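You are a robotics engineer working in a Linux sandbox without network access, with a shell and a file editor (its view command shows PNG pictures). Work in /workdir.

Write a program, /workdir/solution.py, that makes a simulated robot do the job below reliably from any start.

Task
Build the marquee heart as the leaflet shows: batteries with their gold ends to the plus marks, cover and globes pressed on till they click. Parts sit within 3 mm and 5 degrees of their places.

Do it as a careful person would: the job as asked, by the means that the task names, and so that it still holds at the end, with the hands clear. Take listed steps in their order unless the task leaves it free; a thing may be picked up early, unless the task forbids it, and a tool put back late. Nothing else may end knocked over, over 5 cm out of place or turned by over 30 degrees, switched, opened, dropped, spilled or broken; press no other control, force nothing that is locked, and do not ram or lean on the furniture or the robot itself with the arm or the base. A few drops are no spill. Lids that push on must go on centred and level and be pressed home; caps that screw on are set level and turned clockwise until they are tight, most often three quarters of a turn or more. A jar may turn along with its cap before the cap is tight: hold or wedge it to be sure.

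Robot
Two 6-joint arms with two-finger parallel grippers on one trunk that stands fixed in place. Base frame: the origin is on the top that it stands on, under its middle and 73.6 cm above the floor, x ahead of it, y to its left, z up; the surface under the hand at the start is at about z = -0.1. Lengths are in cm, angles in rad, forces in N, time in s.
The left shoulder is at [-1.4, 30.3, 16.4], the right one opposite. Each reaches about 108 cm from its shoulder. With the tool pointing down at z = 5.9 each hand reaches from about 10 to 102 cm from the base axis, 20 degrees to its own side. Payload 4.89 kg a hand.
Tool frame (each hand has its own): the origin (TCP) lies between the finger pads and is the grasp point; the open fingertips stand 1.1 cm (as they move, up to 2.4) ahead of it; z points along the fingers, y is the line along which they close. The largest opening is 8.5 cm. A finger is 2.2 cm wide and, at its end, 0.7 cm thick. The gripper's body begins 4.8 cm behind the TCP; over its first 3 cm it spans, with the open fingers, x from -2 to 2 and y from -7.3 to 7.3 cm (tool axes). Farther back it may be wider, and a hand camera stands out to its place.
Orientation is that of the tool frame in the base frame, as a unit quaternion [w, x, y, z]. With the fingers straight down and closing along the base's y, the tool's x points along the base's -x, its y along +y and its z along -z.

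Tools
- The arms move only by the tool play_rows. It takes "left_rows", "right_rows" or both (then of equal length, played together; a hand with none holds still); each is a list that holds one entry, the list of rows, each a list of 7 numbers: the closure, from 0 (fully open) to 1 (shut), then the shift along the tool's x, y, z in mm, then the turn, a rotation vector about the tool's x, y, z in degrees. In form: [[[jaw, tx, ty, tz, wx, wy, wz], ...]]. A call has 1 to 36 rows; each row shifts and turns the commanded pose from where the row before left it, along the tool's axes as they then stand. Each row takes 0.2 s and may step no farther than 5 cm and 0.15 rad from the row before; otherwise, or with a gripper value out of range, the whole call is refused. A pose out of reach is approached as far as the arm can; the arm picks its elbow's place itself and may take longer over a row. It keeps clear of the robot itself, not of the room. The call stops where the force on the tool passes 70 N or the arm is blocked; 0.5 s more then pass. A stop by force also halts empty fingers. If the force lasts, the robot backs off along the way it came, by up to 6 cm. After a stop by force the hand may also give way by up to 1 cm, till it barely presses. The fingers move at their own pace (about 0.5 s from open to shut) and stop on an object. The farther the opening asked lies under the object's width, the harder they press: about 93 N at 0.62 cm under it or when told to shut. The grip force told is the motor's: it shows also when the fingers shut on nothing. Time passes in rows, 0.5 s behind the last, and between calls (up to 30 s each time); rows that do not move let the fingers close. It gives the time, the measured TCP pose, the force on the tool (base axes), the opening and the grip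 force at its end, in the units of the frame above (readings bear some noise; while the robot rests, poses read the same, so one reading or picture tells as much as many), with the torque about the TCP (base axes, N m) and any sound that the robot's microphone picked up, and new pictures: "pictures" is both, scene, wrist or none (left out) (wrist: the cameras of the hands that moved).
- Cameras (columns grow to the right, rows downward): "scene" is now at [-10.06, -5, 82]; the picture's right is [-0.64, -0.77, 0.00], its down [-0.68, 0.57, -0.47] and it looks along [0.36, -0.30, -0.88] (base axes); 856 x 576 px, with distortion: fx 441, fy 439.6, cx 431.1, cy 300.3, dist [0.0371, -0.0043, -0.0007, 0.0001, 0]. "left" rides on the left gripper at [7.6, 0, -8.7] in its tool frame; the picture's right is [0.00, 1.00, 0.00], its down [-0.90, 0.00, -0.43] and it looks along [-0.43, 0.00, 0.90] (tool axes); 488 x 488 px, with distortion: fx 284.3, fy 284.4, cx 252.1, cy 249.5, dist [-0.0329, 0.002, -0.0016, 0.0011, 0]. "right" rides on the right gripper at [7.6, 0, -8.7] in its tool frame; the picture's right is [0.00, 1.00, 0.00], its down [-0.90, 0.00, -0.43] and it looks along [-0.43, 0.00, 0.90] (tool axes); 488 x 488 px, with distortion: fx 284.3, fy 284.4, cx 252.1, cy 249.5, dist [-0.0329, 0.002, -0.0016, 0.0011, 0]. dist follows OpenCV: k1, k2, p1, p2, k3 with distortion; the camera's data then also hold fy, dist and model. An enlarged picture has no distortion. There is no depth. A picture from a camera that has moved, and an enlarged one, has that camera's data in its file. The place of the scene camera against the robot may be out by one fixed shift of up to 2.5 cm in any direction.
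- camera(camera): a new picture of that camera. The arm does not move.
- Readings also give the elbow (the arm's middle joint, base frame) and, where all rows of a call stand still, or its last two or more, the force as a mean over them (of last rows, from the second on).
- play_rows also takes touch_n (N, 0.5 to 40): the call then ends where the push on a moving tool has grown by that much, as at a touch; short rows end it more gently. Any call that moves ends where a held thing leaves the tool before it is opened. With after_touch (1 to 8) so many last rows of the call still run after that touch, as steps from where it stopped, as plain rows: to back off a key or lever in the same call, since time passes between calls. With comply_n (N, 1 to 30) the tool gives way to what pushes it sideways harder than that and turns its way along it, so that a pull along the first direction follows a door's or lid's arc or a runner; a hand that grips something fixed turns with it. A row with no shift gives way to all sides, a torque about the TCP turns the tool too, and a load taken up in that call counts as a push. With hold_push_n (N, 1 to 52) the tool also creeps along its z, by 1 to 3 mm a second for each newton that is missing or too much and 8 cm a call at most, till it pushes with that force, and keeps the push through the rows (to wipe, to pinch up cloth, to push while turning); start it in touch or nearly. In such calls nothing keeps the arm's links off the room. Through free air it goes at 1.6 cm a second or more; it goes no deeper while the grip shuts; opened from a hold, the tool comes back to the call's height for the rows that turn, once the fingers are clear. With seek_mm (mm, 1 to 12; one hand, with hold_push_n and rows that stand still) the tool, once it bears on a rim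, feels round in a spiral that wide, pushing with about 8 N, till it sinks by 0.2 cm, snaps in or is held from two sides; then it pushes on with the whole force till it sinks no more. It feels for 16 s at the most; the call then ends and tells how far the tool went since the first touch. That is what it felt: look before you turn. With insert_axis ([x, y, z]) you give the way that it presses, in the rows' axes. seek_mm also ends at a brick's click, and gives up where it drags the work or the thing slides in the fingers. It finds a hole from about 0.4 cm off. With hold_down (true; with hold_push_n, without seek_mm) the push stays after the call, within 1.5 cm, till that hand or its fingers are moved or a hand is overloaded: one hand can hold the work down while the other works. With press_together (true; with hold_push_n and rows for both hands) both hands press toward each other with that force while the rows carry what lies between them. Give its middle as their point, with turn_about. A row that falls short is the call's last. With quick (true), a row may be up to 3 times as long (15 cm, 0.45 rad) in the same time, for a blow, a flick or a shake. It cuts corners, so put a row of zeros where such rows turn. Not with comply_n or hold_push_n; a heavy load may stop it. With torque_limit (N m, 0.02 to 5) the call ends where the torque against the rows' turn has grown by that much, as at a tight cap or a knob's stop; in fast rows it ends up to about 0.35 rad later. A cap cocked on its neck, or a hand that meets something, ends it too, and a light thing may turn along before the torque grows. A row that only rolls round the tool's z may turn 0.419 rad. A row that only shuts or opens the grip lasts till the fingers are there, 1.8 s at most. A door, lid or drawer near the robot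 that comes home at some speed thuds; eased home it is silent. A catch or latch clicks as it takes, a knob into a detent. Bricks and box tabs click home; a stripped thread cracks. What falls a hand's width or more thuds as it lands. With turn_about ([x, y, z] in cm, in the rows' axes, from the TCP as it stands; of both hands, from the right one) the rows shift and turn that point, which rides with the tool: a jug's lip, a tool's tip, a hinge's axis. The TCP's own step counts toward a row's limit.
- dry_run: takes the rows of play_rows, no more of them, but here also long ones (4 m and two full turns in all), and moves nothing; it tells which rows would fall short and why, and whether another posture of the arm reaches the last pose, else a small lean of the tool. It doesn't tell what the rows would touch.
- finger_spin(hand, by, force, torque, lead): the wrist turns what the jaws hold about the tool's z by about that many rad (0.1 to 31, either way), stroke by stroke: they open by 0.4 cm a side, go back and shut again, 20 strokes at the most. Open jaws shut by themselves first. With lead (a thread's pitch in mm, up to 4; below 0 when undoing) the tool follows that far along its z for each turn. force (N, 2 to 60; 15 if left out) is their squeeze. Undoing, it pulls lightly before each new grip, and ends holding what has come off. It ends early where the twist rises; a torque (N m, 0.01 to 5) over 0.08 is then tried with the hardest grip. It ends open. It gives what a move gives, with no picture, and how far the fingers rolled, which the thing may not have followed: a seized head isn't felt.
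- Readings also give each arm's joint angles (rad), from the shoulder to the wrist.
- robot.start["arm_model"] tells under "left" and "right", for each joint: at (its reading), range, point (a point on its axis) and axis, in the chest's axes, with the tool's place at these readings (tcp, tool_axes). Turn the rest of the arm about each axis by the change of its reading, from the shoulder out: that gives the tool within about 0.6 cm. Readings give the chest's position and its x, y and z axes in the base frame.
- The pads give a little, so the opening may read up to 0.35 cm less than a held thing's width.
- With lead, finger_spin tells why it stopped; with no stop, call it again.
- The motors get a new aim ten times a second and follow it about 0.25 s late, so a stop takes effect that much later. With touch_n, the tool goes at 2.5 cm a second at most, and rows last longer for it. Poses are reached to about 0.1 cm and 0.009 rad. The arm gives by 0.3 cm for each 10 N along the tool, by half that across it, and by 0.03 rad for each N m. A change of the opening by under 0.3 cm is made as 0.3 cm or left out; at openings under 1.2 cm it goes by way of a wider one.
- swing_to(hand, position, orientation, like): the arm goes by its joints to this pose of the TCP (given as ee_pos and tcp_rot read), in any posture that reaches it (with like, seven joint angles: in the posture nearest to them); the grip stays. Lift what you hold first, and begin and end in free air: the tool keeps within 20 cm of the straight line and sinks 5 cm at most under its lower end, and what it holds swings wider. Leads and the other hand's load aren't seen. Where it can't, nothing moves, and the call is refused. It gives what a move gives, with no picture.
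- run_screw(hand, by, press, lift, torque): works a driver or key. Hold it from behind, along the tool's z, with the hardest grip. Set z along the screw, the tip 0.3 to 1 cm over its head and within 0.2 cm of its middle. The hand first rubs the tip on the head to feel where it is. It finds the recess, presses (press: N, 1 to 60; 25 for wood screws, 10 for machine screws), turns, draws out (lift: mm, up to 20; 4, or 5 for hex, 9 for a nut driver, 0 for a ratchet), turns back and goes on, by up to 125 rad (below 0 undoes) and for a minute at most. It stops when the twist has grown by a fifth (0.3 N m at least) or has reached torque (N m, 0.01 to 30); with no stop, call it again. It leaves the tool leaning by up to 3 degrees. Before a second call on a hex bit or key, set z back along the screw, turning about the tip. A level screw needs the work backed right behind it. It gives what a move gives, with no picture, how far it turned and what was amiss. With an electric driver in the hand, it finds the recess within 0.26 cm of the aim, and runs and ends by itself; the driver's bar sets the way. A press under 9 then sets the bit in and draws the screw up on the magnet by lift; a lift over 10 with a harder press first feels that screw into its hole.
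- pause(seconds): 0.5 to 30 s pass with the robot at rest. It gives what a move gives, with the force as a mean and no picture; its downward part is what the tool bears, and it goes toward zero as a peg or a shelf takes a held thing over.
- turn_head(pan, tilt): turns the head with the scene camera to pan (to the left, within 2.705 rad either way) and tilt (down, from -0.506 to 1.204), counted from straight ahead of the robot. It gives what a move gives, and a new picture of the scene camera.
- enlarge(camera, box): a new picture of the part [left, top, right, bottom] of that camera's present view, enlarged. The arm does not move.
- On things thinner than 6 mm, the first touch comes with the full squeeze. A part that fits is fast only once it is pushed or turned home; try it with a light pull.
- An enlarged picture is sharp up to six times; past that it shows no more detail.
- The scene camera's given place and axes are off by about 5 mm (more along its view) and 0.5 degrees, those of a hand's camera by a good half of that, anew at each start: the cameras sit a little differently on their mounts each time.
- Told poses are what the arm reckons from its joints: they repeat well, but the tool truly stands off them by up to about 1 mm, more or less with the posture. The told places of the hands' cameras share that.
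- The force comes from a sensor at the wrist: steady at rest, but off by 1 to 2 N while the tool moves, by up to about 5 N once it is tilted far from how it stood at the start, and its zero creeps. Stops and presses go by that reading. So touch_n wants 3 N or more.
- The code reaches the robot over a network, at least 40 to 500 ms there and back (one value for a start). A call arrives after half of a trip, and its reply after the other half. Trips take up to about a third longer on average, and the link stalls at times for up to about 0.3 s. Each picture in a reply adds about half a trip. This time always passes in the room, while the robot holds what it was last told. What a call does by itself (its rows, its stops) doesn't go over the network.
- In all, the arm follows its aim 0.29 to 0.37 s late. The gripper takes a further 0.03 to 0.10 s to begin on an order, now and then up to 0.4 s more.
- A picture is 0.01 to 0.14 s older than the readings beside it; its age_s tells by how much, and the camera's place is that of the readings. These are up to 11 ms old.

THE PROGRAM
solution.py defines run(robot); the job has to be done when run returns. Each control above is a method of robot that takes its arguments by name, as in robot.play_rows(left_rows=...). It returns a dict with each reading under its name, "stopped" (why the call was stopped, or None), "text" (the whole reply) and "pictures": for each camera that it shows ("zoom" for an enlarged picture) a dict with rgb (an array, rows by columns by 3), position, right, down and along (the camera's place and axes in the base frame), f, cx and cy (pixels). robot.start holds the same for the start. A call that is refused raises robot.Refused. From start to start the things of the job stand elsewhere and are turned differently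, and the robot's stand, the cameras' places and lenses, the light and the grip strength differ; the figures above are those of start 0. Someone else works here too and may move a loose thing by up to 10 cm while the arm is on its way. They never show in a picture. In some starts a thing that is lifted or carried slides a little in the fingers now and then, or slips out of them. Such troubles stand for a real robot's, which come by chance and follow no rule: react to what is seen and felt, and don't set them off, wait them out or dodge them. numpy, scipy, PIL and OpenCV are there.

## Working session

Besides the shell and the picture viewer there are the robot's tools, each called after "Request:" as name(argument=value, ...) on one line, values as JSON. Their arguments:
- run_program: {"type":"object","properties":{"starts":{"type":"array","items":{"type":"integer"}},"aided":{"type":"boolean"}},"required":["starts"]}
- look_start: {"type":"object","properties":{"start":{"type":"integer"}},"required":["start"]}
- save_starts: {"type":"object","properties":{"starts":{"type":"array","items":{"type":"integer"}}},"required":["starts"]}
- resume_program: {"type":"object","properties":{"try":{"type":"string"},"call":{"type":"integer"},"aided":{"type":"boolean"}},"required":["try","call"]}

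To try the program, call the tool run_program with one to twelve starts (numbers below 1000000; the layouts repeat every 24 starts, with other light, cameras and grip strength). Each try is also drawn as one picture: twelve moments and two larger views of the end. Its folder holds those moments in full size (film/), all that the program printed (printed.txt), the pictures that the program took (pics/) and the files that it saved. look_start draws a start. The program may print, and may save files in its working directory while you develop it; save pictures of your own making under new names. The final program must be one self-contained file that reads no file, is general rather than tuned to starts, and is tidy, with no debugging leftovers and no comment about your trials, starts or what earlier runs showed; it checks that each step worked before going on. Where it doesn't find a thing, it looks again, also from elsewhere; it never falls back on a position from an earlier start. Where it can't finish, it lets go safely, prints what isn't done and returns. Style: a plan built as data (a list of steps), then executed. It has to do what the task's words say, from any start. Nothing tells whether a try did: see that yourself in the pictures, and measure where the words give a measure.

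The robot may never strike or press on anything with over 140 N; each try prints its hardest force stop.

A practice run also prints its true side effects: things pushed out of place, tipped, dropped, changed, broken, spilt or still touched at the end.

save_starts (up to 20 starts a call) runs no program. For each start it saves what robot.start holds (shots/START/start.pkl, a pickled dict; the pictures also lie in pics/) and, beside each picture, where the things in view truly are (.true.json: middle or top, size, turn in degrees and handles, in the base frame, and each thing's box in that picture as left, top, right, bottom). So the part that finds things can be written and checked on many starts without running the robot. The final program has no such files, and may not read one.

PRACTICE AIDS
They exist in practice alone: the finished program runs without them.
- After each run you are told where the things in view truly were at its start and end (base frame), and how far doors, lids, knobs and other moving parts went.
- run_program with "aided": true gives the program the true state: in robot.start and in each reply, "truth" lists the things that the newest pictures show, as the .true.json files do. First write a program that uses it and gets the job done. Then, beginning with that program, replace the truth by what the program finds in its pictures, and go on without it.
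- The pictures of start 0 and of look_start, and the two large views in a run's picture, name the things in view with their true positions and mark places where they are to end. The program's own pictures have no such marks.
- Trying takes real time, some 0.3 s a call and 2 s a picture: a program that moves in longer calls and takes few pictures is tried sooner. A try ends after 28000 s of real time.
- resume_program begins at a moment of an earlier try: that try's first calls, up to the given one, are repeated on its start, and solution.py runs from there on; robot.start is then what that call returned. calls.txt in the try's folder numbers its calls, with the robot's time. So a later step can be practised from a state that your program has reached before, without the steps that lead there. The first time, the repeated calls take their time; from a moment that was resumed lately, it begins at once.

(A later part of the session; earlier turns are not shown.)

Request:
run_program(starts=[31,35,36,37,38,41,43,44,45,47])

```text
start 31: the program crashed; ended at 87 s after 58 calls; force stops 0; side effects: mq cell1 is still touched; picture: runs/019_start31/film.png
truly, at the start (base frame, cm): heart face middle [35.1, -16.0, 2.3], turned -102.0 degrees; battery middle [13.9, -59.1, 1.2], turned 167.0 degrees; battery middle [24.7, -66.0, 1.2], turned 58.0 degrees; battery cover middle [7.5, -70.8, 0.0], turned 89.0 degrees; bulb globe middle [37.2, -84.8, 1.5], turned 85.0 degrees; bulb globe middle [40.4, -71.4, 1.5], turned -41.0 degrees; bulb globe middle [34.8, -71.9, 1.5], turned -15.0 degrees; bulb globe middle [42.1, -88.2, 1.5], turned 99.0 degrees; bulb globe middle [26.3, -71.9, 1.5], turned -43.0 degrees; bulb globe middle [20.6, -92.4, 0.7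], turned -95.0 degrees; bulb globe middle [26.4, -90.9, 1.5], turned 86.0 degrees; bulb globe middle [44.1, -84.0, 0.7], turned 169.0 degrees; bulb globe middle [24.4, -84.8, 1.5], turned -57.0 degrees; bulb globe middle [33.9, -64.9, 1.5], turned 98.0 degrees; blue shorts middle [14.4, 13.8, 2.7], its own corners (two of the hem, then the upper outer ends) [[10.1, 15.6, -0.3], [10.1, 2.8, -0.3], [20.9, 1.3, 0.2], [24.6, 14.1, -0.2]], the middle of its top edge [16.2, 5.9, -0.3], 19% lying open
truly, at the end (base frame, cm): heart face middle [35.1, -16.0, 2.3], turned -102.0 degrees; battery middle [29.5, -49.8, 2.3], turned -96.0 degrees; battery cover middle [7.5, -70.8, 0.0], turned 89.0 degrees; heart shell middle [30.0, -49.9, 2.9], turned -96.0 degrees; project board middle [29.7, -49.9, 0.6], turned -95.0 degrees; marquee heart leaflet middle [57.2, -53.9, 12.8], turned -96.0 degrees; blue shorts middle [14.4, 13.8, 2.7], its own corners (two of the hem, then the upper outer ends) [[10.1, 15.6, -0.3], [10.1, 2.8, -0.3], [20.9, 1.3, 0.2], [24.6, 14.1, -0.2]], the middle of its top edge [16.2, 5.9, -0.3], 19% lying open
END calls 58 t 87 cpu 12
Traceback (most recent call last):
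  File "solution.py", line 1917, in run
    try: _run(robot)
         ~~~~^^^^^^^
  File "solution.py", line 1846, in run
    left = execute(builder, make_plan(builder.bench.plus_marks))
  File "solution.py", line 1836, in execute
    if all(step in builder.bench.fitted for step in plan) or not all(builder.do(step) for step in plan):
                                                                 ~~~^^^^^^^^^^^^^^^^^^^^^^^^^^^^^^^^^^^
  File "solution.py", line 1836, in <genexpr>
    if all(step in builder.bench.fitted for step in plan) or not all(builder.do(step) for step in plan):
                                                                     ~~~~~~~~~~^^^^^^
  File "solution.py", line 1894, in g
    r=f(self,*a,**k)
  File "solution.py", line 1786, in do
    return step in self.bench.fitted or self.persist(step.name, self.attempt, step)
                                        ~~~~~~~~~~~~^^^^^^^^^^^^^^^^^^^^^^^^^^^^^^^
  File "solution.py", line 1778, in persist
    if action(*arguments):
       ~~~~~~^^^^^^^^^^^^
  File "solution.py", line 1746, in attempt
    if not self.place(step):
           ~~~~~~~~~~^^^^^^
  File "solution.py", line 1733, in place
    self.insert(step, tool)
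    ~~~~~~~~~~~^^^^^^^^^^^^
  File "solution.py", line 1894, in g
    r=f(self,*a,**k)
  File "solution.py", line 1664, in insert
    self.press(kind, tool[2, 3], rest_force, HELD_PUSH, clicks)
                                             ^^^^^^^^^
NameError: name 'HELD_PUSH' is not defined. Did you mean: 'FULL_PUSH'?

start 35: the program crashed; ended at 82 s after 57 calls; force stops 0; side effects: mq cell1 is still touched; picture: runs/019_start35/film.png
truly, at the start (base frame, cm): heart face middle [34.4, -14.7, 2.1], turned 172.0 degrees; battery middle [20.9, -75.6, 0.8], turned -67.0 degrees; battery middle [30.6, -67.0, 0.8], turned -93.0 degrees; battery cover middle [13.6, -67.5, 0.2], turned -48.0 degrees; bulb globe middle [31.3, -82.5, 1.1], turned 31.0 degrees; bulb globe middle [34.9, -65.4, 1.4], turned -92.0 degrees; bulb globe middle [36.8, -70.3, 1.1], turned 132.0 degrees; bulb globe middle [46.9, -88.2, 1.1], turned -169.0 degrees; bulb globe middle [46.9, -50.0, 1.1], turned 93.0 degrees; bulb globe middle [48.2, -83.7, 1.1], turned 71.0 degrees; bulb globe middle [42.7, -88.3, 1.1], turned -146.0 degrees; bulb globe middle [51.7, -80.9, 0.2], turned -42.0 degrees; bulb globe middle [35.0, -93.4, 0.3], turned -107.0 degrees; bulb globe middle [40.4, -64.1, 1.1], turned 83.0 degrees; heart shell middle [33.7, -47.8, 2.5], turned -92.0 degrees; project board middle [33.4, -47.8, 0.2], turned -92.0 degrees
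truly, at the end (base frame, cm): heart face middle [34.4, -14.7, 2.1], turned 172.0 degrees; battery middle [33.3, -47.8, 2.2], turned -90.0 degrees; battery cover middle [13.6, -67.5, 0.2], turned -48.0 degrees; bulb globe middle [47.2, -50.0, 1.1], turned 4.0 degrees; bulb globe middle [65.6, -97.9, 0.2], turned -45.0 degrees; heart shell middle [33.7, -47.8, 2.5], turned -92.0 degrees; project board middle [33.4, -47.8, 0.2], turned -92.0 degrees; marquee heart leaflet middle [60.2, -48.5, 12.4], turned -92.0 degrees; blue shorts middle [13.8, 14.6, 2.4], its own corners (two of the hem, then the upper outer ends) [[9.3, 16.1, -0.7], [10.2, 3.4, -0.7], [21.1, 2.7, -0.2], [23.9, 15.6, -0.5]], the middle of its top edge [16.1, 6.9, -0.7], 19% lying open
END calls 57 t 82 cpu 9
Traceback (most recent call last):
  File "solution.py", line 1917, in run
    try: _run(robot)
         ~~~~^^^^^^^
  File "solution.py", line 1846, in run
    left = execute(builder, make_plan(builder.bench.plus_marks))
  File "solution.py", line 1836, in execute
    if all(step in builder.bench.fitted for step in plan) or not all(builder.do(step) for step in plan):
                                                                 ~~~^^^^^^^^^^^^^^^^^^^^^^^^^^^^^^^^^^^
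  File "solution.py", line 1836, in <genexpr>
    if all(step in builder.bench.fitted for step in plan) or not all(builder.do(step) for step in plan):
                                                                     ~~~~~~~~~~^^^^^^
  File "solution.py", line 1894, in g
    r=f(self,*a,**k)
  File "solution.py", line 1786, in do
    return step in self.bench.fitted or self.persist(step.name, self.attempt, step)
                                        ~~~~~~~~~~~~^^^^^^^^^^^^^^^^^^^^^^^^^^^^^^^
  File "solution.py", line 1778, in persist
    if action(*arguments):
       ~~~~~~^^^^^^^^^^^^
  File "solution.py", line 1746, in attempt
    if not self.place(step):
           ~~~~~~~~~~^^^^^^
  File "solution.py", line 1733, in place
    self.insert(step, tool)
    ~~~~~~~~~~~^^^^^^^^^^^^
  File "solution.py", line 1894, in g
    r=f(self,*a,**k)
  File "solution.py", line 1664, in insert
    self.press(kind, tool[2, 3], rest_force, HELD_PUSH, clicks)
                                             ^^^^^^^^^
NameError: name 'HELD_PUSH' is not defined. Did you mean: 'FULL_PUSH'?

start 36: the program crashed; ended at 81 s after 53 calls; force stops 0; side effects: mq cell1 is still touched; picture: runs/019_start36/film.png
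truly, at the start (base frame, cm): heart face middle [34.0, -18.2, 2.5], turned -165.0 degrees; battery middle [20.8, -65.0, 1.2], turned 38.0 degrees; battery middle [35.7, -65.6, 1.2], turned -128.0 degrees; battery cover middle [26.1, -83.0, 1.0], turned -174.0 degrees; bulb globe middle [44.1, -78.2, 1.5], turned -87.0 degrees; bulb globe middle [50.7, -53.1, 1.5], turned 38.0 degrees; bulb globe middle [42.3, -69.6, 1.5], turned -17.0 degrees; bulb globe middle [43.0, -87.6, 1.5], turned -140.0 degrees; bulb globe middle [47.5, -64.9, 1.5], turned -106.0 degrees; bulb globe middle [54.5, -86.7, 0.6], turned 45.0 degrees; bulb globe middle [48.2, -76.1, 1.5], turned -111.0 degrees; bulb globe middle [31.5, -90.4, 0.6], turned -86.0 degrees; bulb globe middle [32.9, -73.1, 1.5], turned -10.0 degrees; bulb globe middle [42.9, -61.5, 1.5], turned -2.0 degrees
truly, at the end (base frame, cm): heart face middle [34.0, -18.2, 2.5], turned -165.0 degrees; battery middle [20.8, -65.0, 1.2], turned 38.0 degrees; battery middle [36.1, -47.0, 2.5], turned -90.0 degrees; bulb globe middle [50.7, -53.1, 1.5], turned 38.0 degrees; bulb globe middle [47.5, -64.9, 1.5], turned -106.0 degrees; heart shell middle [36.5, -47.0, 2.9], turned -90.0 degrees; project board middle [36.2, -46.9, 0.7], turned -90.0 degrees; marquee heart leaflet middle [63.0, -47.0, 12.9], turned -90.0 degrees; blue shorts middle [15.2, 15.1, 2.8], its own corners (two of the hem, then the upper outer ends) [[10.7, 16.5, -0.2], [11.9, 3.8, -0.2], [22.8, 3.3, 0.2], [25.3, 16.3, -0.1]], the middle of its top edge [17.7, 7.4, -0.2], 19% lying open
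END calls 53 t 80 cpu 9
Traceback (most recent call last):
  File "solution.py", line 1917, in run
    try: _run(robot)
         ~~~~^^^^^^^
  File "solution.py", line 1846, in run
    left = execute(builder, make_plan(builder.bench.plus_marks))
  File "solution.py", line 1836, in execute
    if all(step in builder.bench.fitted for step in plan) or not all(builder.do(step) for step in plan):
                                                                 ~~~^^^^^^^^^^^^^^^^^^^^^^^^^^^^^^^^^^^
  File "solution.py", line 1836, in <genexpr>
    if all(step in builder.bench.fitted for step in plan) or not all(builder.do(step) for step in plan):
                                                                     ~~~~~~~~~~^^^^^^
  File "solution.py", line 1894, in g
    r=f(self,*a,**k)
  File "solution.py", line 1786, in do
    return step in self.bench.fitted or self.persist(step.name, self.attempt, step)
                                        ~~~~~~~~~~~~^^^^^^^^^^^^^^^^^^^^^^^^^^^^^^^
  File "solution.py", line 1778, in persist
    if action(*arguments):
       ~~~~~~^^^^^^^^^^^^
  File "solution.py", line 1746, in attempt
    if not self.place(step):
           ~~~~~~~~~~^^^^^^
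  File "solution.py", line 1733, in place
    self.insert(step, tool)
    ~~~~~~~~~~~^^^^^^^^^^^^
  File "solution.py", line 1894, in g
    r=f(self,*a,**k)
  File "solution.py", line 1664, in insert
    self.press(kind, tool[2, 3], rest_force, HELD_PUSH, clicks)
                                             ^^^^^^^^^
NameError: name 'HELD_PUSH' is not defined. Did you mean: 'FULL_PUSH'?

start 37: the program ran to its end; ended at 707 s after 478 calls; force stops 0; side effects: none; picture: runs/019_start37/film.png
truly, at the start (base frame, cm): heart face middle [26.9, -19.6, 2.5], turned -129.0 degrees; battery middle [15.6, -66.9, 1.5], turned 141.0 degrees; battery middle [27.4, -63.6, 1.5], turned -171.0 degrees; battery cover middle [14.9, -82.1, 1.2], turned -29.0 degrees; bulb globe middle [23.9, -78.1, 1.8], turned -4.0 degrees; bulb globe middle [41.4, -67.2, 1.8], turned 149.0 degrees; bulb globe middle [45.0, -45.1, 1.8], turned -85.0 degrees; bulb globe middle [48.1, -81.9, 0.8], turned 81.0 degrees; bulb globe middle [28.5, -67.7, 1.8], turned 109.0 degrees; bulb globe middle [35.2, -72.9, 1.8], turned -39.0 degrees; bulb globe middle [42.2, -91.2, 1.8], turned -96.0 degrees; bulb globe middle [35.8, -96.3, 0.8], turned 28.0 degrees; bulb globe middle [25.3, -92.2, 0.9], turned -131.0 degrees; bulb globe middle [36.3, -66.2, 1.8], turned 81.0 degrees; blue shorts middle [13.6, 14.6, 3.0], its own corners (two of the hem, then the upper outer ends) [[9.2, 16.3, 0.0], [9.5, 3.5, 0.0], [20.4, 2.3, 0.5], [23.7, 15.1, 0.1]], the middle of its top edge [15.6, 6.7, 0.0], 19% lying open
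truly, at the end (base frame, cm): heart face middle [26.9, -19.6, 2.5], turned -129.0 degrees; battery middle [15.7, -66.8, 1.4], turned 141.0 degrees; battery middle [40.5, -32.4, 1.4], turned 15.0 degrees; battery cover middle [14.9, -82.1, 1.2], turned -29.0 degrees; bulb globe middle [23.9, -77.9, 1.7], turned 86.0 degrees; bulb globe middle [41.6, -67.0, 1.7], turned 60.0 degrees; bulb globe middle [45.3, -45.1, 1.7], turned 5.0 degrees; bulb globe middle [48.1, -81.9, 0.8], turned 81.0 degrees; bulb globe middle [28.7, -67.6, 1.7], turned 20.0 degrees; bulb globe middle [35.4, -72.7, 1.7], turned 50.0 degrees; bulb globe middle [41.9, -91.2, 1.7], turned 174.0 degrees; bulb globe middle [35.8, -96.3, 0.8], turned 28.0 degrees; bulb globe middle [25.3, -92.2, 0.9], turned -131.0 degrees; bulb globe middle [36.1, -66.2, 1.7], turned 171.0 degrees; blue shorts middle [13.6, 14.6, 3.0], its own corners (two of the hem, then the upper outer ends) [[9.2, 16.3, 0.0], [9.5, 3.5, 0.0], [20.4, 2.3, 0.5], [23.7, 15.1, 0.1]], the middle of its top edge [15.6, 6.7, 0.0], 19% lying open
Not done: battery 1, battery 2, the cover, the face, white globe 1, white globe 2, white globe 3, white globe 4, white globe 5, yellow globe 1, yellow globe 2, yellow globe 3, yellow globe 4, yellow globe 5
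END calls 478 t 707 cpu 53

start 38: the program crashed; ended at 94 s after 57 calls; force stops 0; side effects: mq cell1 is still touched; picture: runs/019_start38/film.png
truly, at the start (base frame, cm): heart face middle [31.5, -9.8, 1.9], turned 174.0 degrees; battery middle [6.9, -73.6, -0.1], turned 53.0 degrees; battery middle [24.2, -63.1, 0.8], turned -95.0 degrees; battery cover middle [16.4, -69.8, 0.5], turned 10.0 degrees; bulb globe middle [28.0, -68.2, 1.1], turned 160.0 degrees; bulb globe middle [33.1, -59.4, 1.1], turned -114.0 degrees; bulb globe middle [43.7, -66.7, 1.1], turned 116.0 degrees; bulb globe middle [35.6, -65.5, 1.1], turned -87.0 degrees; bulb globe middle [28.2, -72.4, 1.1], turned -152.0 degrees; bulb globe middle [43.7, -82.9, 1.1], turned -96.0 degrees; bulb globe middle [24.1, -83.0, 1.1], turned -163.0 degrees; bulb globe middle [48.3, -80.2, 0.2], turned -8.0 degrees; bulb globe middle [39.9, -62.6, 1.4], turned -95.0 degrees
truly, at the end (base frame, cm): heart face middle [31.5, -9.8, 1.9], turned 174.0 degrees; battery middle [32.5, -44.2, 2.2], turned -95.0 degrees; battery cover middle [16.4, -69.8, 0.5], turned 10.0 degrees; bulb globe middle [43.7, -66.7, 1.1], turned 116.0 degrees; bulb globe middle [43.7, -82.9, 1.1], turned -96.0 degrees; bulb globe middle [48.3, -80.2, 0.2], turned -8.0 degrees; heart shell middle [32.9, -44.3, 2.5], turned -96.0 degrees; project board middle [32.6, -44.3, 0.2], turned -95.0 degrees; marquee heart leaflet middle [59.3, -46.8, 12.4], turned -95.0 degrees; blue shorts middle [17.3, 19.4, 2.4], its own corners (two of the hem, then the upper outer ends) [[13.0, 21.2, -0.7], [13.0, 8.4, -0.7], [23.8, 6.9, -0.2], [27.5, 19.7, -0.5]], the middle of its top edge [19.2, 11.5, -0.7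], 19% lying open
END calls 57 t 93 cpu 9
Traceback (most recent call last):
  File "solution.py", line 1917, in run
    try: _run(robot)
         ~~~~^^^^^^^
  File "solution.py", line 1846, in run
    left = execute(builder, make_plan(builder.bench.plus_marks))
  File "solution.py", line 1836, in execute
    if all(step in builder.bench.fitted for step in plan) or not all(builder.do(step) for step in plan):
                                                                 ~~~^^^^^^^^^^^^^^^^^^^^^^^^^^^^^^^^^^^
  File "solution.py", line 1836, in <genexpr>
    if all(step in builder.bench.fitted for step in plan) or not all(builder.do(step) for step in plan):
                                                                     ~~~~~~~~~~^^^^^^
  File "solution.py", line 1894, in g
    r=f(self,*a,**k)
  File "solution.py", line 1786, in do
    return step in self.bench.fitted or self.persist(step.name, self.attempt, step)
                                        ~~~~~~~~~~~~^^^^^^^^^^^^^^^^^^^^^^^^^^^^^^^
  File "solution.py", line 1778, in persist
    if action(*arguments):
       ~~~~~~^^^^^^^^^^^^
  File "solution.py", line 1746, in attempt
    if not self.place(step):
           ~~~~~~~~~~^^^^^^
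  File "solution.py", line 1733, in place
    self.insert(step, tool)
    ~~~~~~~~~~~^^^^^^^^^^^^
  File "solution.py", line 1894, in g
    r=f(self,*a,**k)
  File "solution.py", line 1664, in insert
    self.press(kind, tool[2, 3], rest_force, HELD_PUSH, clicks)
                                             ^^^^^^^^^
NameError: name 'HELD_PUSH' is not defined. Did you mean: 'FULL_PUSH'?

start 41: the program crashed; ended at 78 s after 53 calls; force stops 0; side effects: mq shell is still touched; mq cell1 is still touched; picture: runs/019_start41/film.png
truly, at the start (base frame, cm): heart face middle [30.6, -13.9, 2.5], turned -3.0 degrees; battery middle [21.2, -57.4, 1.2], turned 53.0 degrees; battery middle [32.7, -64.4, 1.2], turned 72.0 degrees; battery cover middle [32.3, -87.6, 0.9], turned -35.0 degrees; bulb globe middle [57.1, -68.5, 0.8], turned -101.0 degrees; bulb globe middle [50.5, -57.7, 1.5], turned -94.0 degrees; bulb globe middle [44.1, -62.4, 1.5], turned -81.0 degrees; bulb globe middle [36.9, -72.4, 1.5], turned -63.0 degrees; bulb globe middle [50.3, -67.0, 1.5], turned -4.0 degrees; bulb globe middle [44.0, -83.5, 1.5], turned -78.0 degrees; bulb globe middle [43.8, -75.4, 1.5], turned -109.0 degrees; bulb globe middle [45.3, -90.6, 0.6], turned -124.0 degrees; bulb globe middle [57.7, -81.0, 0.6], turned -1.0 degrees; bulb globe middle [49.5, -42.3, 1.5], turned -85.0 degrees; heart shell middle [36.4, -46.0, 2.9], turned -88.0 degrees; project board middle [36.1, -46.0, 0.6], turned -88.0 degrees
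truly, at the end (base frame, cm): heart face middle [30.6, -13.9, 2.5], turned -3.0 degrees; battery middle [21.2, -57.4, 1.2], turned 53.0 degrees; battery middle [36.0, -46.0, 2.3], turned -88.0 degrees; battery cover middle [32.3, -87.6, 0.9], turned -35.0 degrees; bulb globe middle [36.9, -72.4, 1.5], turned -63.0 degrees; heart shell middle [36.4, -45.9, 2.9], turned -88.0 degrees; project board middle [36.1, -46.0, 0.6], turned -88.0 degrees; marquee heart leaflet middle [63.5, -43.7, 12.8], turned -89.0 degrees; blue shorts middle [12.2, 14.9, 2.8], its own corners (two of the hem, then the upper outer ends) [[7.7, 16.1, -0.3], [9.5, 3.5, -0.3], [20.4, 3.5, 0.2], [22.2, 16.6, -0.1]], the middle of its top edge [15.1, 7.3, -0.3], 19% lying open
END calls 53 t 78 cpu 10
Traceback (most recent call last):
  File "solution.py", line 1917, in run
    try: _run(robot)
         ~~~~^^^^^^^
  File "solution.py", line 1846, in run
    left = execute(builder, make_plan(builder.bench.plus_marks))
  File "solution.py", line 1836, in execute
    if all(step in builder.bench.fitted for step in plan) or not all(builder.do(step) for step in plan):
                                                                 ~~~^^^^^^^^^^^^^^^^^^^^^^^^^^^^^^^^^^^
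  File "solution.py", line 1836, in <genexpr>
    if all(step in builder.bench.fitted for step in plan) or not all(builder.do(step) for step in plan):
                                                                     ~~~~~~~~~~^^^^^^
  File "solution.py", line 1894, in g
    r=f(self,*a,**k)
  File "solution.py", line 1786, in do
    return step in self.bench.fitted or self.persist(step.name, self.attempt, step)
                                        ~~~~~~~~~~~~^^^^^^^^^^^^^^^^^^^^^^^^^^^^^^^
  File "solution.py", line 1778, in persist
    if action(*arguments):
       ~~~~~~^^^^^^^^^^^^
  File "solution.py", line 1746, in attempt
    if not self.place(step):
           ~~~~~~~~~~^^^^^^
  File "solution.py", line 1733, in place
    self.insert(step, tool)
    ~~~~~~~~~~~^^^^^^^^^^^^
  File "solution.py", line 1894, in g
    r=f(self,*a,**k)
  File "solution.py", line 1664, in insert
    self.press(kind, tool[2, 3], rest_force, HELD_PUSH, clicks)
                                             ^^^^^^^^^
NameError: name 'HELD_PUSH' is not defined. Did you mean: 'FULL_PUSH'?

start 43: the program crashed; ended at 119 s after 78 calls; force stops 0; side effects: mq cell0 is still touched; picture: runs/019_start43/film.png
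truly, at the start (base frame, cm): heart face middle [31.2, -15.0, 2.3], turned 14.0 degrees; battery middle [20.4, -84.1, 1.0], turned -23.0 degrees; battery middle [21.4, -62.0, 1.0], turned -96.0 degrees; battery cover middle [16.3, -70.5, 0.8], turned 98.0 degrees; bulb globe middle [31.0, -87.0, 0.4], turned 160.0 degrees; bulb globe middle [42.7, -52.7, 1.3], turned -172.0 degrees; bulb globe middle [35.3, -65.7, 1.3], turned -51.0 degrees; bulb globe middle [27.9, -73.9, 1.3], turned -16.0 degrees; bulb globe middle [26.5, -59.0, 1.3], turned -4.0 degrees; bulb globe middle [46.1, -67.8, 0.4], turned -34.0 degrees; bulb globe middle [22.0, -77.9, 1.3], turned -74.0 degrees; bulb globe middle [36.2, -85.8, 1.3], turned -28.0 degrees; bulb globe middle [32.3, -57.7, 1.3], turned 54.0 degrees
truly, at the end (base frame, cm): heart face middle [31.2, -15.0, 2.3], turned 14.0 degrees; battery middle [29.9, -43.2, 2.2], turned -96.0 degrees; heart shell middle [30.3, -43.3, 2.7], turned -97.0 degrees; project board middle [30.0, -43.3, 0.4], turned -96.0 degrees; marquee heart leaflet middle [56.6, -46.3, 12.6], turned -96.0 degrees; blue shorts middle [15.8, 20.6, 2.6], its own corners (two of the hem, then the upper outer ends) [[11.5, 22.5, -0.5], [11.3, 9.7, -0.5], [22.1, 8.0, 0.0], [25.9, 20.8, -0.3]], the middle of its top edge [17.5, 12.7, -0.5], 18% lying open
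END calls 78 t 119 cpu 13
Traceback (most recent call last):
  File "solution.py", line 1917, in run
    try: _run(robot)
         ~~~~^^^^^^^
  File "solution.py", line 1846, in run
    left = execute(builder, make_plan(builder.bench.plus_marks))
  File "solution.py", line 1836, in execute
    if all(step in builder.bench.fitted for step in plan) or not all(builder.do(step) for step in plan):
                                                                 ~~~^^^^^^^^^^^^^^^^^^^^^^^^^^^^^^^^^^^
  File "solution.py", line 1836, in <genexpr>
    if all(step in builder.bench.fitted for step in plan) or not all(builder.do(step) for step in plan):
                                                                     ~~~~~~~~~~^^^^^^
  File "solution.py", line 1894, in g
    r=f(self,*a,**k)
  File "solution.py", line 1786, in do
    return step in self.bench.fitted or self.persist(step.name, self.attempt, step)
                                        ~~~~~~~~~~~~^^^^^^^^^^^^^^^^^^^^^^^^^^^^^^^
  File "solution.py", line 1778, in persist
    if action(*arguments):
       ~~~~~~^^^^^^^^^^^^
  File "solution.py", line 1746, in attempt
    if not self.place(step):
           ~~~~~~~~~~^^^^^^
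  File "solution.py", line 1733, in place
    self.insert(step, tool)
    ~~~~~~~~~~~^^^^^^^^^^^^
  File "solution.py", line 1894, in g
    r=f(self,*a,**k)
  File "solution.py", line 1664, in insert
    self.press(kind, tool[2, 3], rest_force, HELD_PUSH, clicks)
                                             ^^^^^^^^^
NameError: name 'HELD_PUSH' is not defined. Did you mean: 'FULL_PUSH'?

start 44: the program crashed; ended at 83 s after 53 calls; force stops 0; side effects: mq cell1 is still touched; picture: runs/019_start44/film.png
truly, at the start (base frame, cm): heart face middle [30.0, -17.2, 1.8], turned -14.0 degrees; battery middle [33.3, -63.8, 0.7], turned 67.0 degrees; battery cover middle [24.0, -77.7, 0.4], turned -63.0 degrees; bulb globe middle [35.6, -85.4, 1.0], turned -86.0 degrees; bulb globe middle [46.3, -59.4, 1.0], turned -25.0 degrees; bulb globe middle [50.7, -63.3, 1.0], turned -170.0 degrees; bulb globe middle [56.5, -84.0, 0.1], turned 67.0 degrees; bulb globe middle [37.8, -65.0, 1.0], turned 0.0 degrees; bulb globe middle [50.2, -67.4, 1.0], turned -1.0 degrees; bulb globe middle [42.3, -90.7, 0.0], turned 160.0 degrees; bulb globe middle [50.5, -82.1, 1.0], turned -117.0 degrees; bulb globe middle [55.7, -80.0, 0.1], turned 92.0 degrees; bulb globe middle [51.7, -52.9, 1.0], turned 172.0 degrees; blue shorts middle [11.5, 15.3, 2.2], its own corners (two of the hem, then the upper outer ends) [[7.0, 16.4, -0.8], [9.0, 3.8, -0.8], [19.9, 4.0, -0.3], [21.5, 17.2, -0.7]], the middle of its top edge [14.6, 7.8, -0.8], 19% lying open
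truly, at the end (base frame, cm): heart face middle [30.0, -17.2, 1.8], turned -14.0 degrees; battery middle [36.3, -45.1, 2.0], turned -86.0 degrees; battery cover middle [24.0, -77.7, 0.4], turned -63.0 degrees; bulb globe middle [51.7, -52.6, 1.0], turned 83.0 degrees; heart shell middle [36.8, -45.1, 2.3], turned -87.0 degrees; project board middle [36.5, -45.2, 0.1], turned -87.0 degrees; marquee heart leaflet middle [63.2, -43.6, 12.3], turned -87.0 degrees; blue shorts middle [11.5, 15.3, 2.2], its own corners (two of the hem, then the upper outer ends) [[7.0, 16.4, -0.8], [9.0, 3.8, -0.8], [19.9, 4.0, -0.3], [21.5, 17.2, -0.7]], the middle of its top edge [14.6, 7.8, -0.8], 19% lying open
END calls 53 t 83 cpu 10
Traceback (most recent call last):
  File "solution.py", line 1917, in run
    try: _run(robot)
         ~~~~^^^^^^^
  File "solution.py", line 1846, in run
    left = execute(builder, make_plan(builder.bench.plus_marks))
  File "solution.py", line 1836, in execute
    if all(step in builder.bench.fitted for step in plan) or not all(builder.do(step) for step in plan):
                                                                 ~~~^^^^^^^^^^^^^^^^^^^^^^^^^^^^^^^^^^^
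  File "solution.py", line 1836, in <genexpr>
    if all(step in builder.bench.fitted for step in plan) or not all(builder.do(step) for step in plan):
                                                                     ~~~~~~~~~~^^^^^^
  File "solution.py", line 1894, in g
    r=f(self,*a,**k)
  File "solution.py", line 1786, in do
    return step in self.bench.fitted or self.persist(step.name, self.attempt, step)
                                        ~~~~~~~~~~~~^^^^^^^^^^^^^^^^^^^^^^^^^^^^^^^
  File "solution.py", line 1778, in persist
    if action(*arguments):
       ~~~~~~^^^^^^^^^^^^
  File "solution.py", line 1746, in attempt
    if not self.place(step):
           ~~~~~~~~~~^^^^^^
  File "solution.py", line 1733, in place
    self.insert(step, tool)
    ~~~~~~~~~~~^^^^^^^^^^^^
  File "solution.py", line 1894, in g
    r=f(self,*a,**k)
  File "solution.py", line 1664, in insert
    self.press(kind, tool[2, 3], rest_force, HELD_PUSH, clicks)
                                             ^^^^^^^^^
NameError: name 'HELD_PUSH' is not defined. Did you mean: 'FULL_PUSH'?

start 45: the program crashed; ended at 89 s after 55 calls; force stops 0; side effects: mq cell1 is still touched; picture: runs/019_start45/film.png
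truly, at the start (base frame, cm): heart face middle [31.3, -14.7, 2.4], turned -130.0 degrees; battery middle [6.2, -66.1, 0.3], turned -28.0 degrees; battery middle [30.6, -61.4, 1.1], turned -171.0 degrees; battery cover middle [31.3, -77.2, 0.9], turned 53.0 degrees; bulb globe middle [41.6, -71.6, 1.4], turned 41.0 degrees; bulb globe middle [49.9, -48.3, 1.4], turned 45.0 degrees; bulb globe middle [34.4, -68.5, 1.4], turned 86.0 degrees; bulb globe middle [42.4, -78.4, 1.4], turned -58.0 degrees; bulb globe middle [45.5, -60.5, 1.4], turned 71.0 degrees; bulb globe middle [46.3, -76.7, 1.4], turned -79.0 degrees; bulb globe middle [54.5, -83.8, 0.5], turned -19.0 degrees; bulb globe middle [41.3, -84.6, 1.4], turned 36.0 degrees; bulb globe middle [33.4, -84.6, 1.4], turned 95.0 degrees; bulb globe middle [41.0, -63.5, 1.4], turned 104.0 degrees
truly, at the end (base frame, cm): heart face middle [31.3, -14.7, 2.4], turned -130.0 degrees; battery middle [6.2, -66.1, 0.3], turned -28.0 degrees; battery middle [35.4, -45.8, 2.0], turned -88.0 degrees; battery cover middle [31.3, -77.2, 0.9], turned 53.0 degrees; bulb globe middle [34.4, -68.5, 1.4], turned 86.0 degrees; heart shell middle [35.8, -45.8, 2.8], turned -88.0 degrees; project board middle [35.5, -45.8, 0.6], turned -88.0 degrees; marquee heart leaflet middle [62.3, -45.1, 12.8], turned -88.0 degrees; blue shorts middle [12.6, 15.5, 2.7], its own corners (two of the hem, then the upper outer ends) [[8.1, 16.8, -0.3], [9.7, 4.1, -0.3], [20.6, 4.0, 0.2], [22.6, 17.1, -0.2]], the middle of its top edge [15.4, 7.9, -0.3], 19% lying open
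END calls 55 t 89 cpu 9
Traceback (most recent call last):
  File "solution.py", line 1917, in run
    try: _run(robot)
         ~~~~^^^^^^^
  File "solution.py", line 1846, in run
    left = execute(builder, make_plan(builder.bench.plus_marks))
  File "solution.py", line 1836, in execute
    if all(step in builder.bench.fitted for step in plan) or not all(builder.do(step) for step in plan):
                                                                 ~~~^^^^^^^^^^^^^^^^^^^^^^^^^^^^^^^^^^^
  File "solution.py", line 1836, in <genexpr>
    if all(step in builder.bench.fitted for step in plan) or not all(builder.do(step) for step in plan):
                                                                     ~~~~~~~~~~^^^^^^
  File "solution.py", line 1894, in g
    r=f(self,*a,**k)
  File "solution.py", line 1786, in do
    return step in self.bench.fitted or self.persist(step.name, self.attempt, step)
                                        ~~~~~~~~~~~~^^^^^^^^^^^^^^^^^^^^^^^^^^^^^^^
  File "solution.py", line 1778, in persist
    if action(*arguments):
       ~~~~~~^^^^^^^^^^^^
  File "solution.py", line 1746, in attempt
    if not self.place(step):
           ~~~~~~~~~~^^^^^^
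  File "solution.py", line 1733, in place
    self.insert(step, tool)
    ~~~~~~~~~~~^^^^^^^^^^^^
  File "solution.py", line 1894, in g
    r=f(self,*a,**k)
  File "solution.py", line 1664, in insert
    self.press(kind, tool[2, 3], rest_force, HELD_PUSH, clicks)
                                             ^^^^^^^^^
NameError: name 'HELD_PUSH' is not defined. Did you mean: 'FULL_PUSH'?

start 47: the program crashed; ended at 77 s after 57 calls; force stops 0; side effects: mq cell1 is still touched; picture: runs/019_start47/film.png
truly, at the start (base frame, cm): heart face middle [29.6, -16.8, 2.4], turned -143.0 degrees; battery middle [13.2, -53.2, 0.2], turned 93.0 degrees; battery middle [40.5, -63.0, 1.1], turned -94.0 degrees; battery cover middle [14.0, -79.2, 0.9], turned 117.0 degrees; bulb globe middle [25.8, -84.1, 1.4], turned -143.0 degrees; bulb globe middle [44.7, -57.4, 1.4], turned -149.0 degrees; bulb globe middle [28.9, -61.9, 1.4], turned 163.0 degrees; bulb globe middle [47.6, -77.5, 0.7], turned -169.0 degrees; bulb globe middle [37.1, -67.8, 1.4], turned -90.0 degrees; bulb globe middle [33.9, -91.9, 0.5], turned -132.0 degrees; bulb globe middle [33.8, -82.0, 1.4], turned -157.0 degrees; bulb globe middle [40.7, -87.0, 1.4], turned -22.0 degrees; bulb globe middle [25.8, -78.8, 1.4], turned -175.0 degrees; bulb globe middle [34.2, -62.5, 1.4], turned -147.0 degrees
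truly, at the end (base frame, cm): heart face middle [29.6, -16.8, 2.4], turned -143.0 degrees; battery middle [30.7, -45.9, 2.4], turned -93.0 degrees; bulb globe middle [33.9, -91.9, 0.5], turned -132.0 degrees; bulb globe middle [40.6, -87.3, 1.4], turned -112.0 degrees; heart shell middle [31.1, -45.9, 2.8], turned -93.0 degrees; project board middle [30.8, -45.9, 0.5], turned -93.0 degrees; marquee heart leaflet middle [58.2, -47.9, 12.7], turned -92.0 degrees; blue shorts middle [12.5, 17.0, 2.7], its own corners (two of the hem, then the upper outer ends) [[8.1, 18.5, -0.4], [8.7, 5.8, -0.4], [19.6, 4.8, 0.1], [22.6, 17.8, -0.2]], the middle of its top edge [14.7, 9.1, -0.4], 19% lying open
END calls 57 t 77 cpu 9
Traceback (most recent call last):
  File "solution.py", line 1917, in run
    try: _run(robot)
         ~~~~^^^^^^^
  File "solution.py", line 1846, in run
    left = execute(builder, make_plan(builder.bench.plus_marks))
  File "solution.py", line 1836, in execute
    if all(step in builder.bench.fitted for step in plan) or not all(builder.do(step) for step in plan):
                                                                 ~~~^^^^^^^^^^^^^^^^^^^^^^^^^^^^^^^^^^^
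  File "solution.py", line 1836, in <genexpr>
    if all(step in builder.bench.fitted for step in plan) or not all(builder.do(step) for step in plan):
                                                                     ~~~~~~~~~~^^^^^^
  File "solution.py", line 1894, in g
    r=f(self,*a,**k)
  File "solution.py", line 1786, in do
    return step in self.bench.fitted or self.persist(step.name, self.attempt, step)
                                        ~~~~~~~~~~~~^^^^^^^^^^^^^^^^^^^^^^^^^^^^^^^
  File "solution.py", line 1778, in persist
    if action(*arguments):
       ~~~~~~^^^^^^^^^^^^
  File "solution.py", line 1746, in attempt
    if not self.place(step):
           ~~~~~~~~~~^^^^^^
  File "solution.py", line 1733, in place
    self.insert(step, tool)
    ~~~~~~~~~~~^^^^^^^^^^^^
  File "solution.py", line 1894, in g
    r=f(self,*a,**k)
  File "solution.py", line 1664, in insert
    self.press(kind, tool[2, 3], rest_force, HELD_PUSH, clicks)
                                             ^^^^^^^^^
NameError: name 'HELD_PUSH' is not defined. Did you mean: 'FULL_PUSH'?
```

```bash
cd /workdir && ls && wc -l src/* && cat dev/mk.sh && grep -n "HELD_PUSH" src/*
```

```text
bak
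dev
pics
runs
shots
solution.py
src
start0
tab.py
  135 src/10_geometry.py
  196 src/15_view.py
   37 src/17_chart.py
  364 src/20_arm.py
  284 src/25_kit.py
  171 src/30_bench.py
  212 src/40_looking.py
  402 src/50_building.py
   38 src/60_plan.py
 1839 total
#!/bin/sh
cd /workdir
python3 - "$@" <<'P'
import glob,sys
s='\n\n\n'.join(open(f).read().strip('\n') for f in sorted(glob.glob('src/*.py')))+'\n'
for a in sys.argv[1:]: s+=open(f'dev/{a}.py').read()
compile(s,'solution.py','exec'); open('solution.py','w').write(s)
P
src/50_building.py:258:                self.press(kind, tool[2, 3], rest_force, HELD_PUSH, clicks)
```

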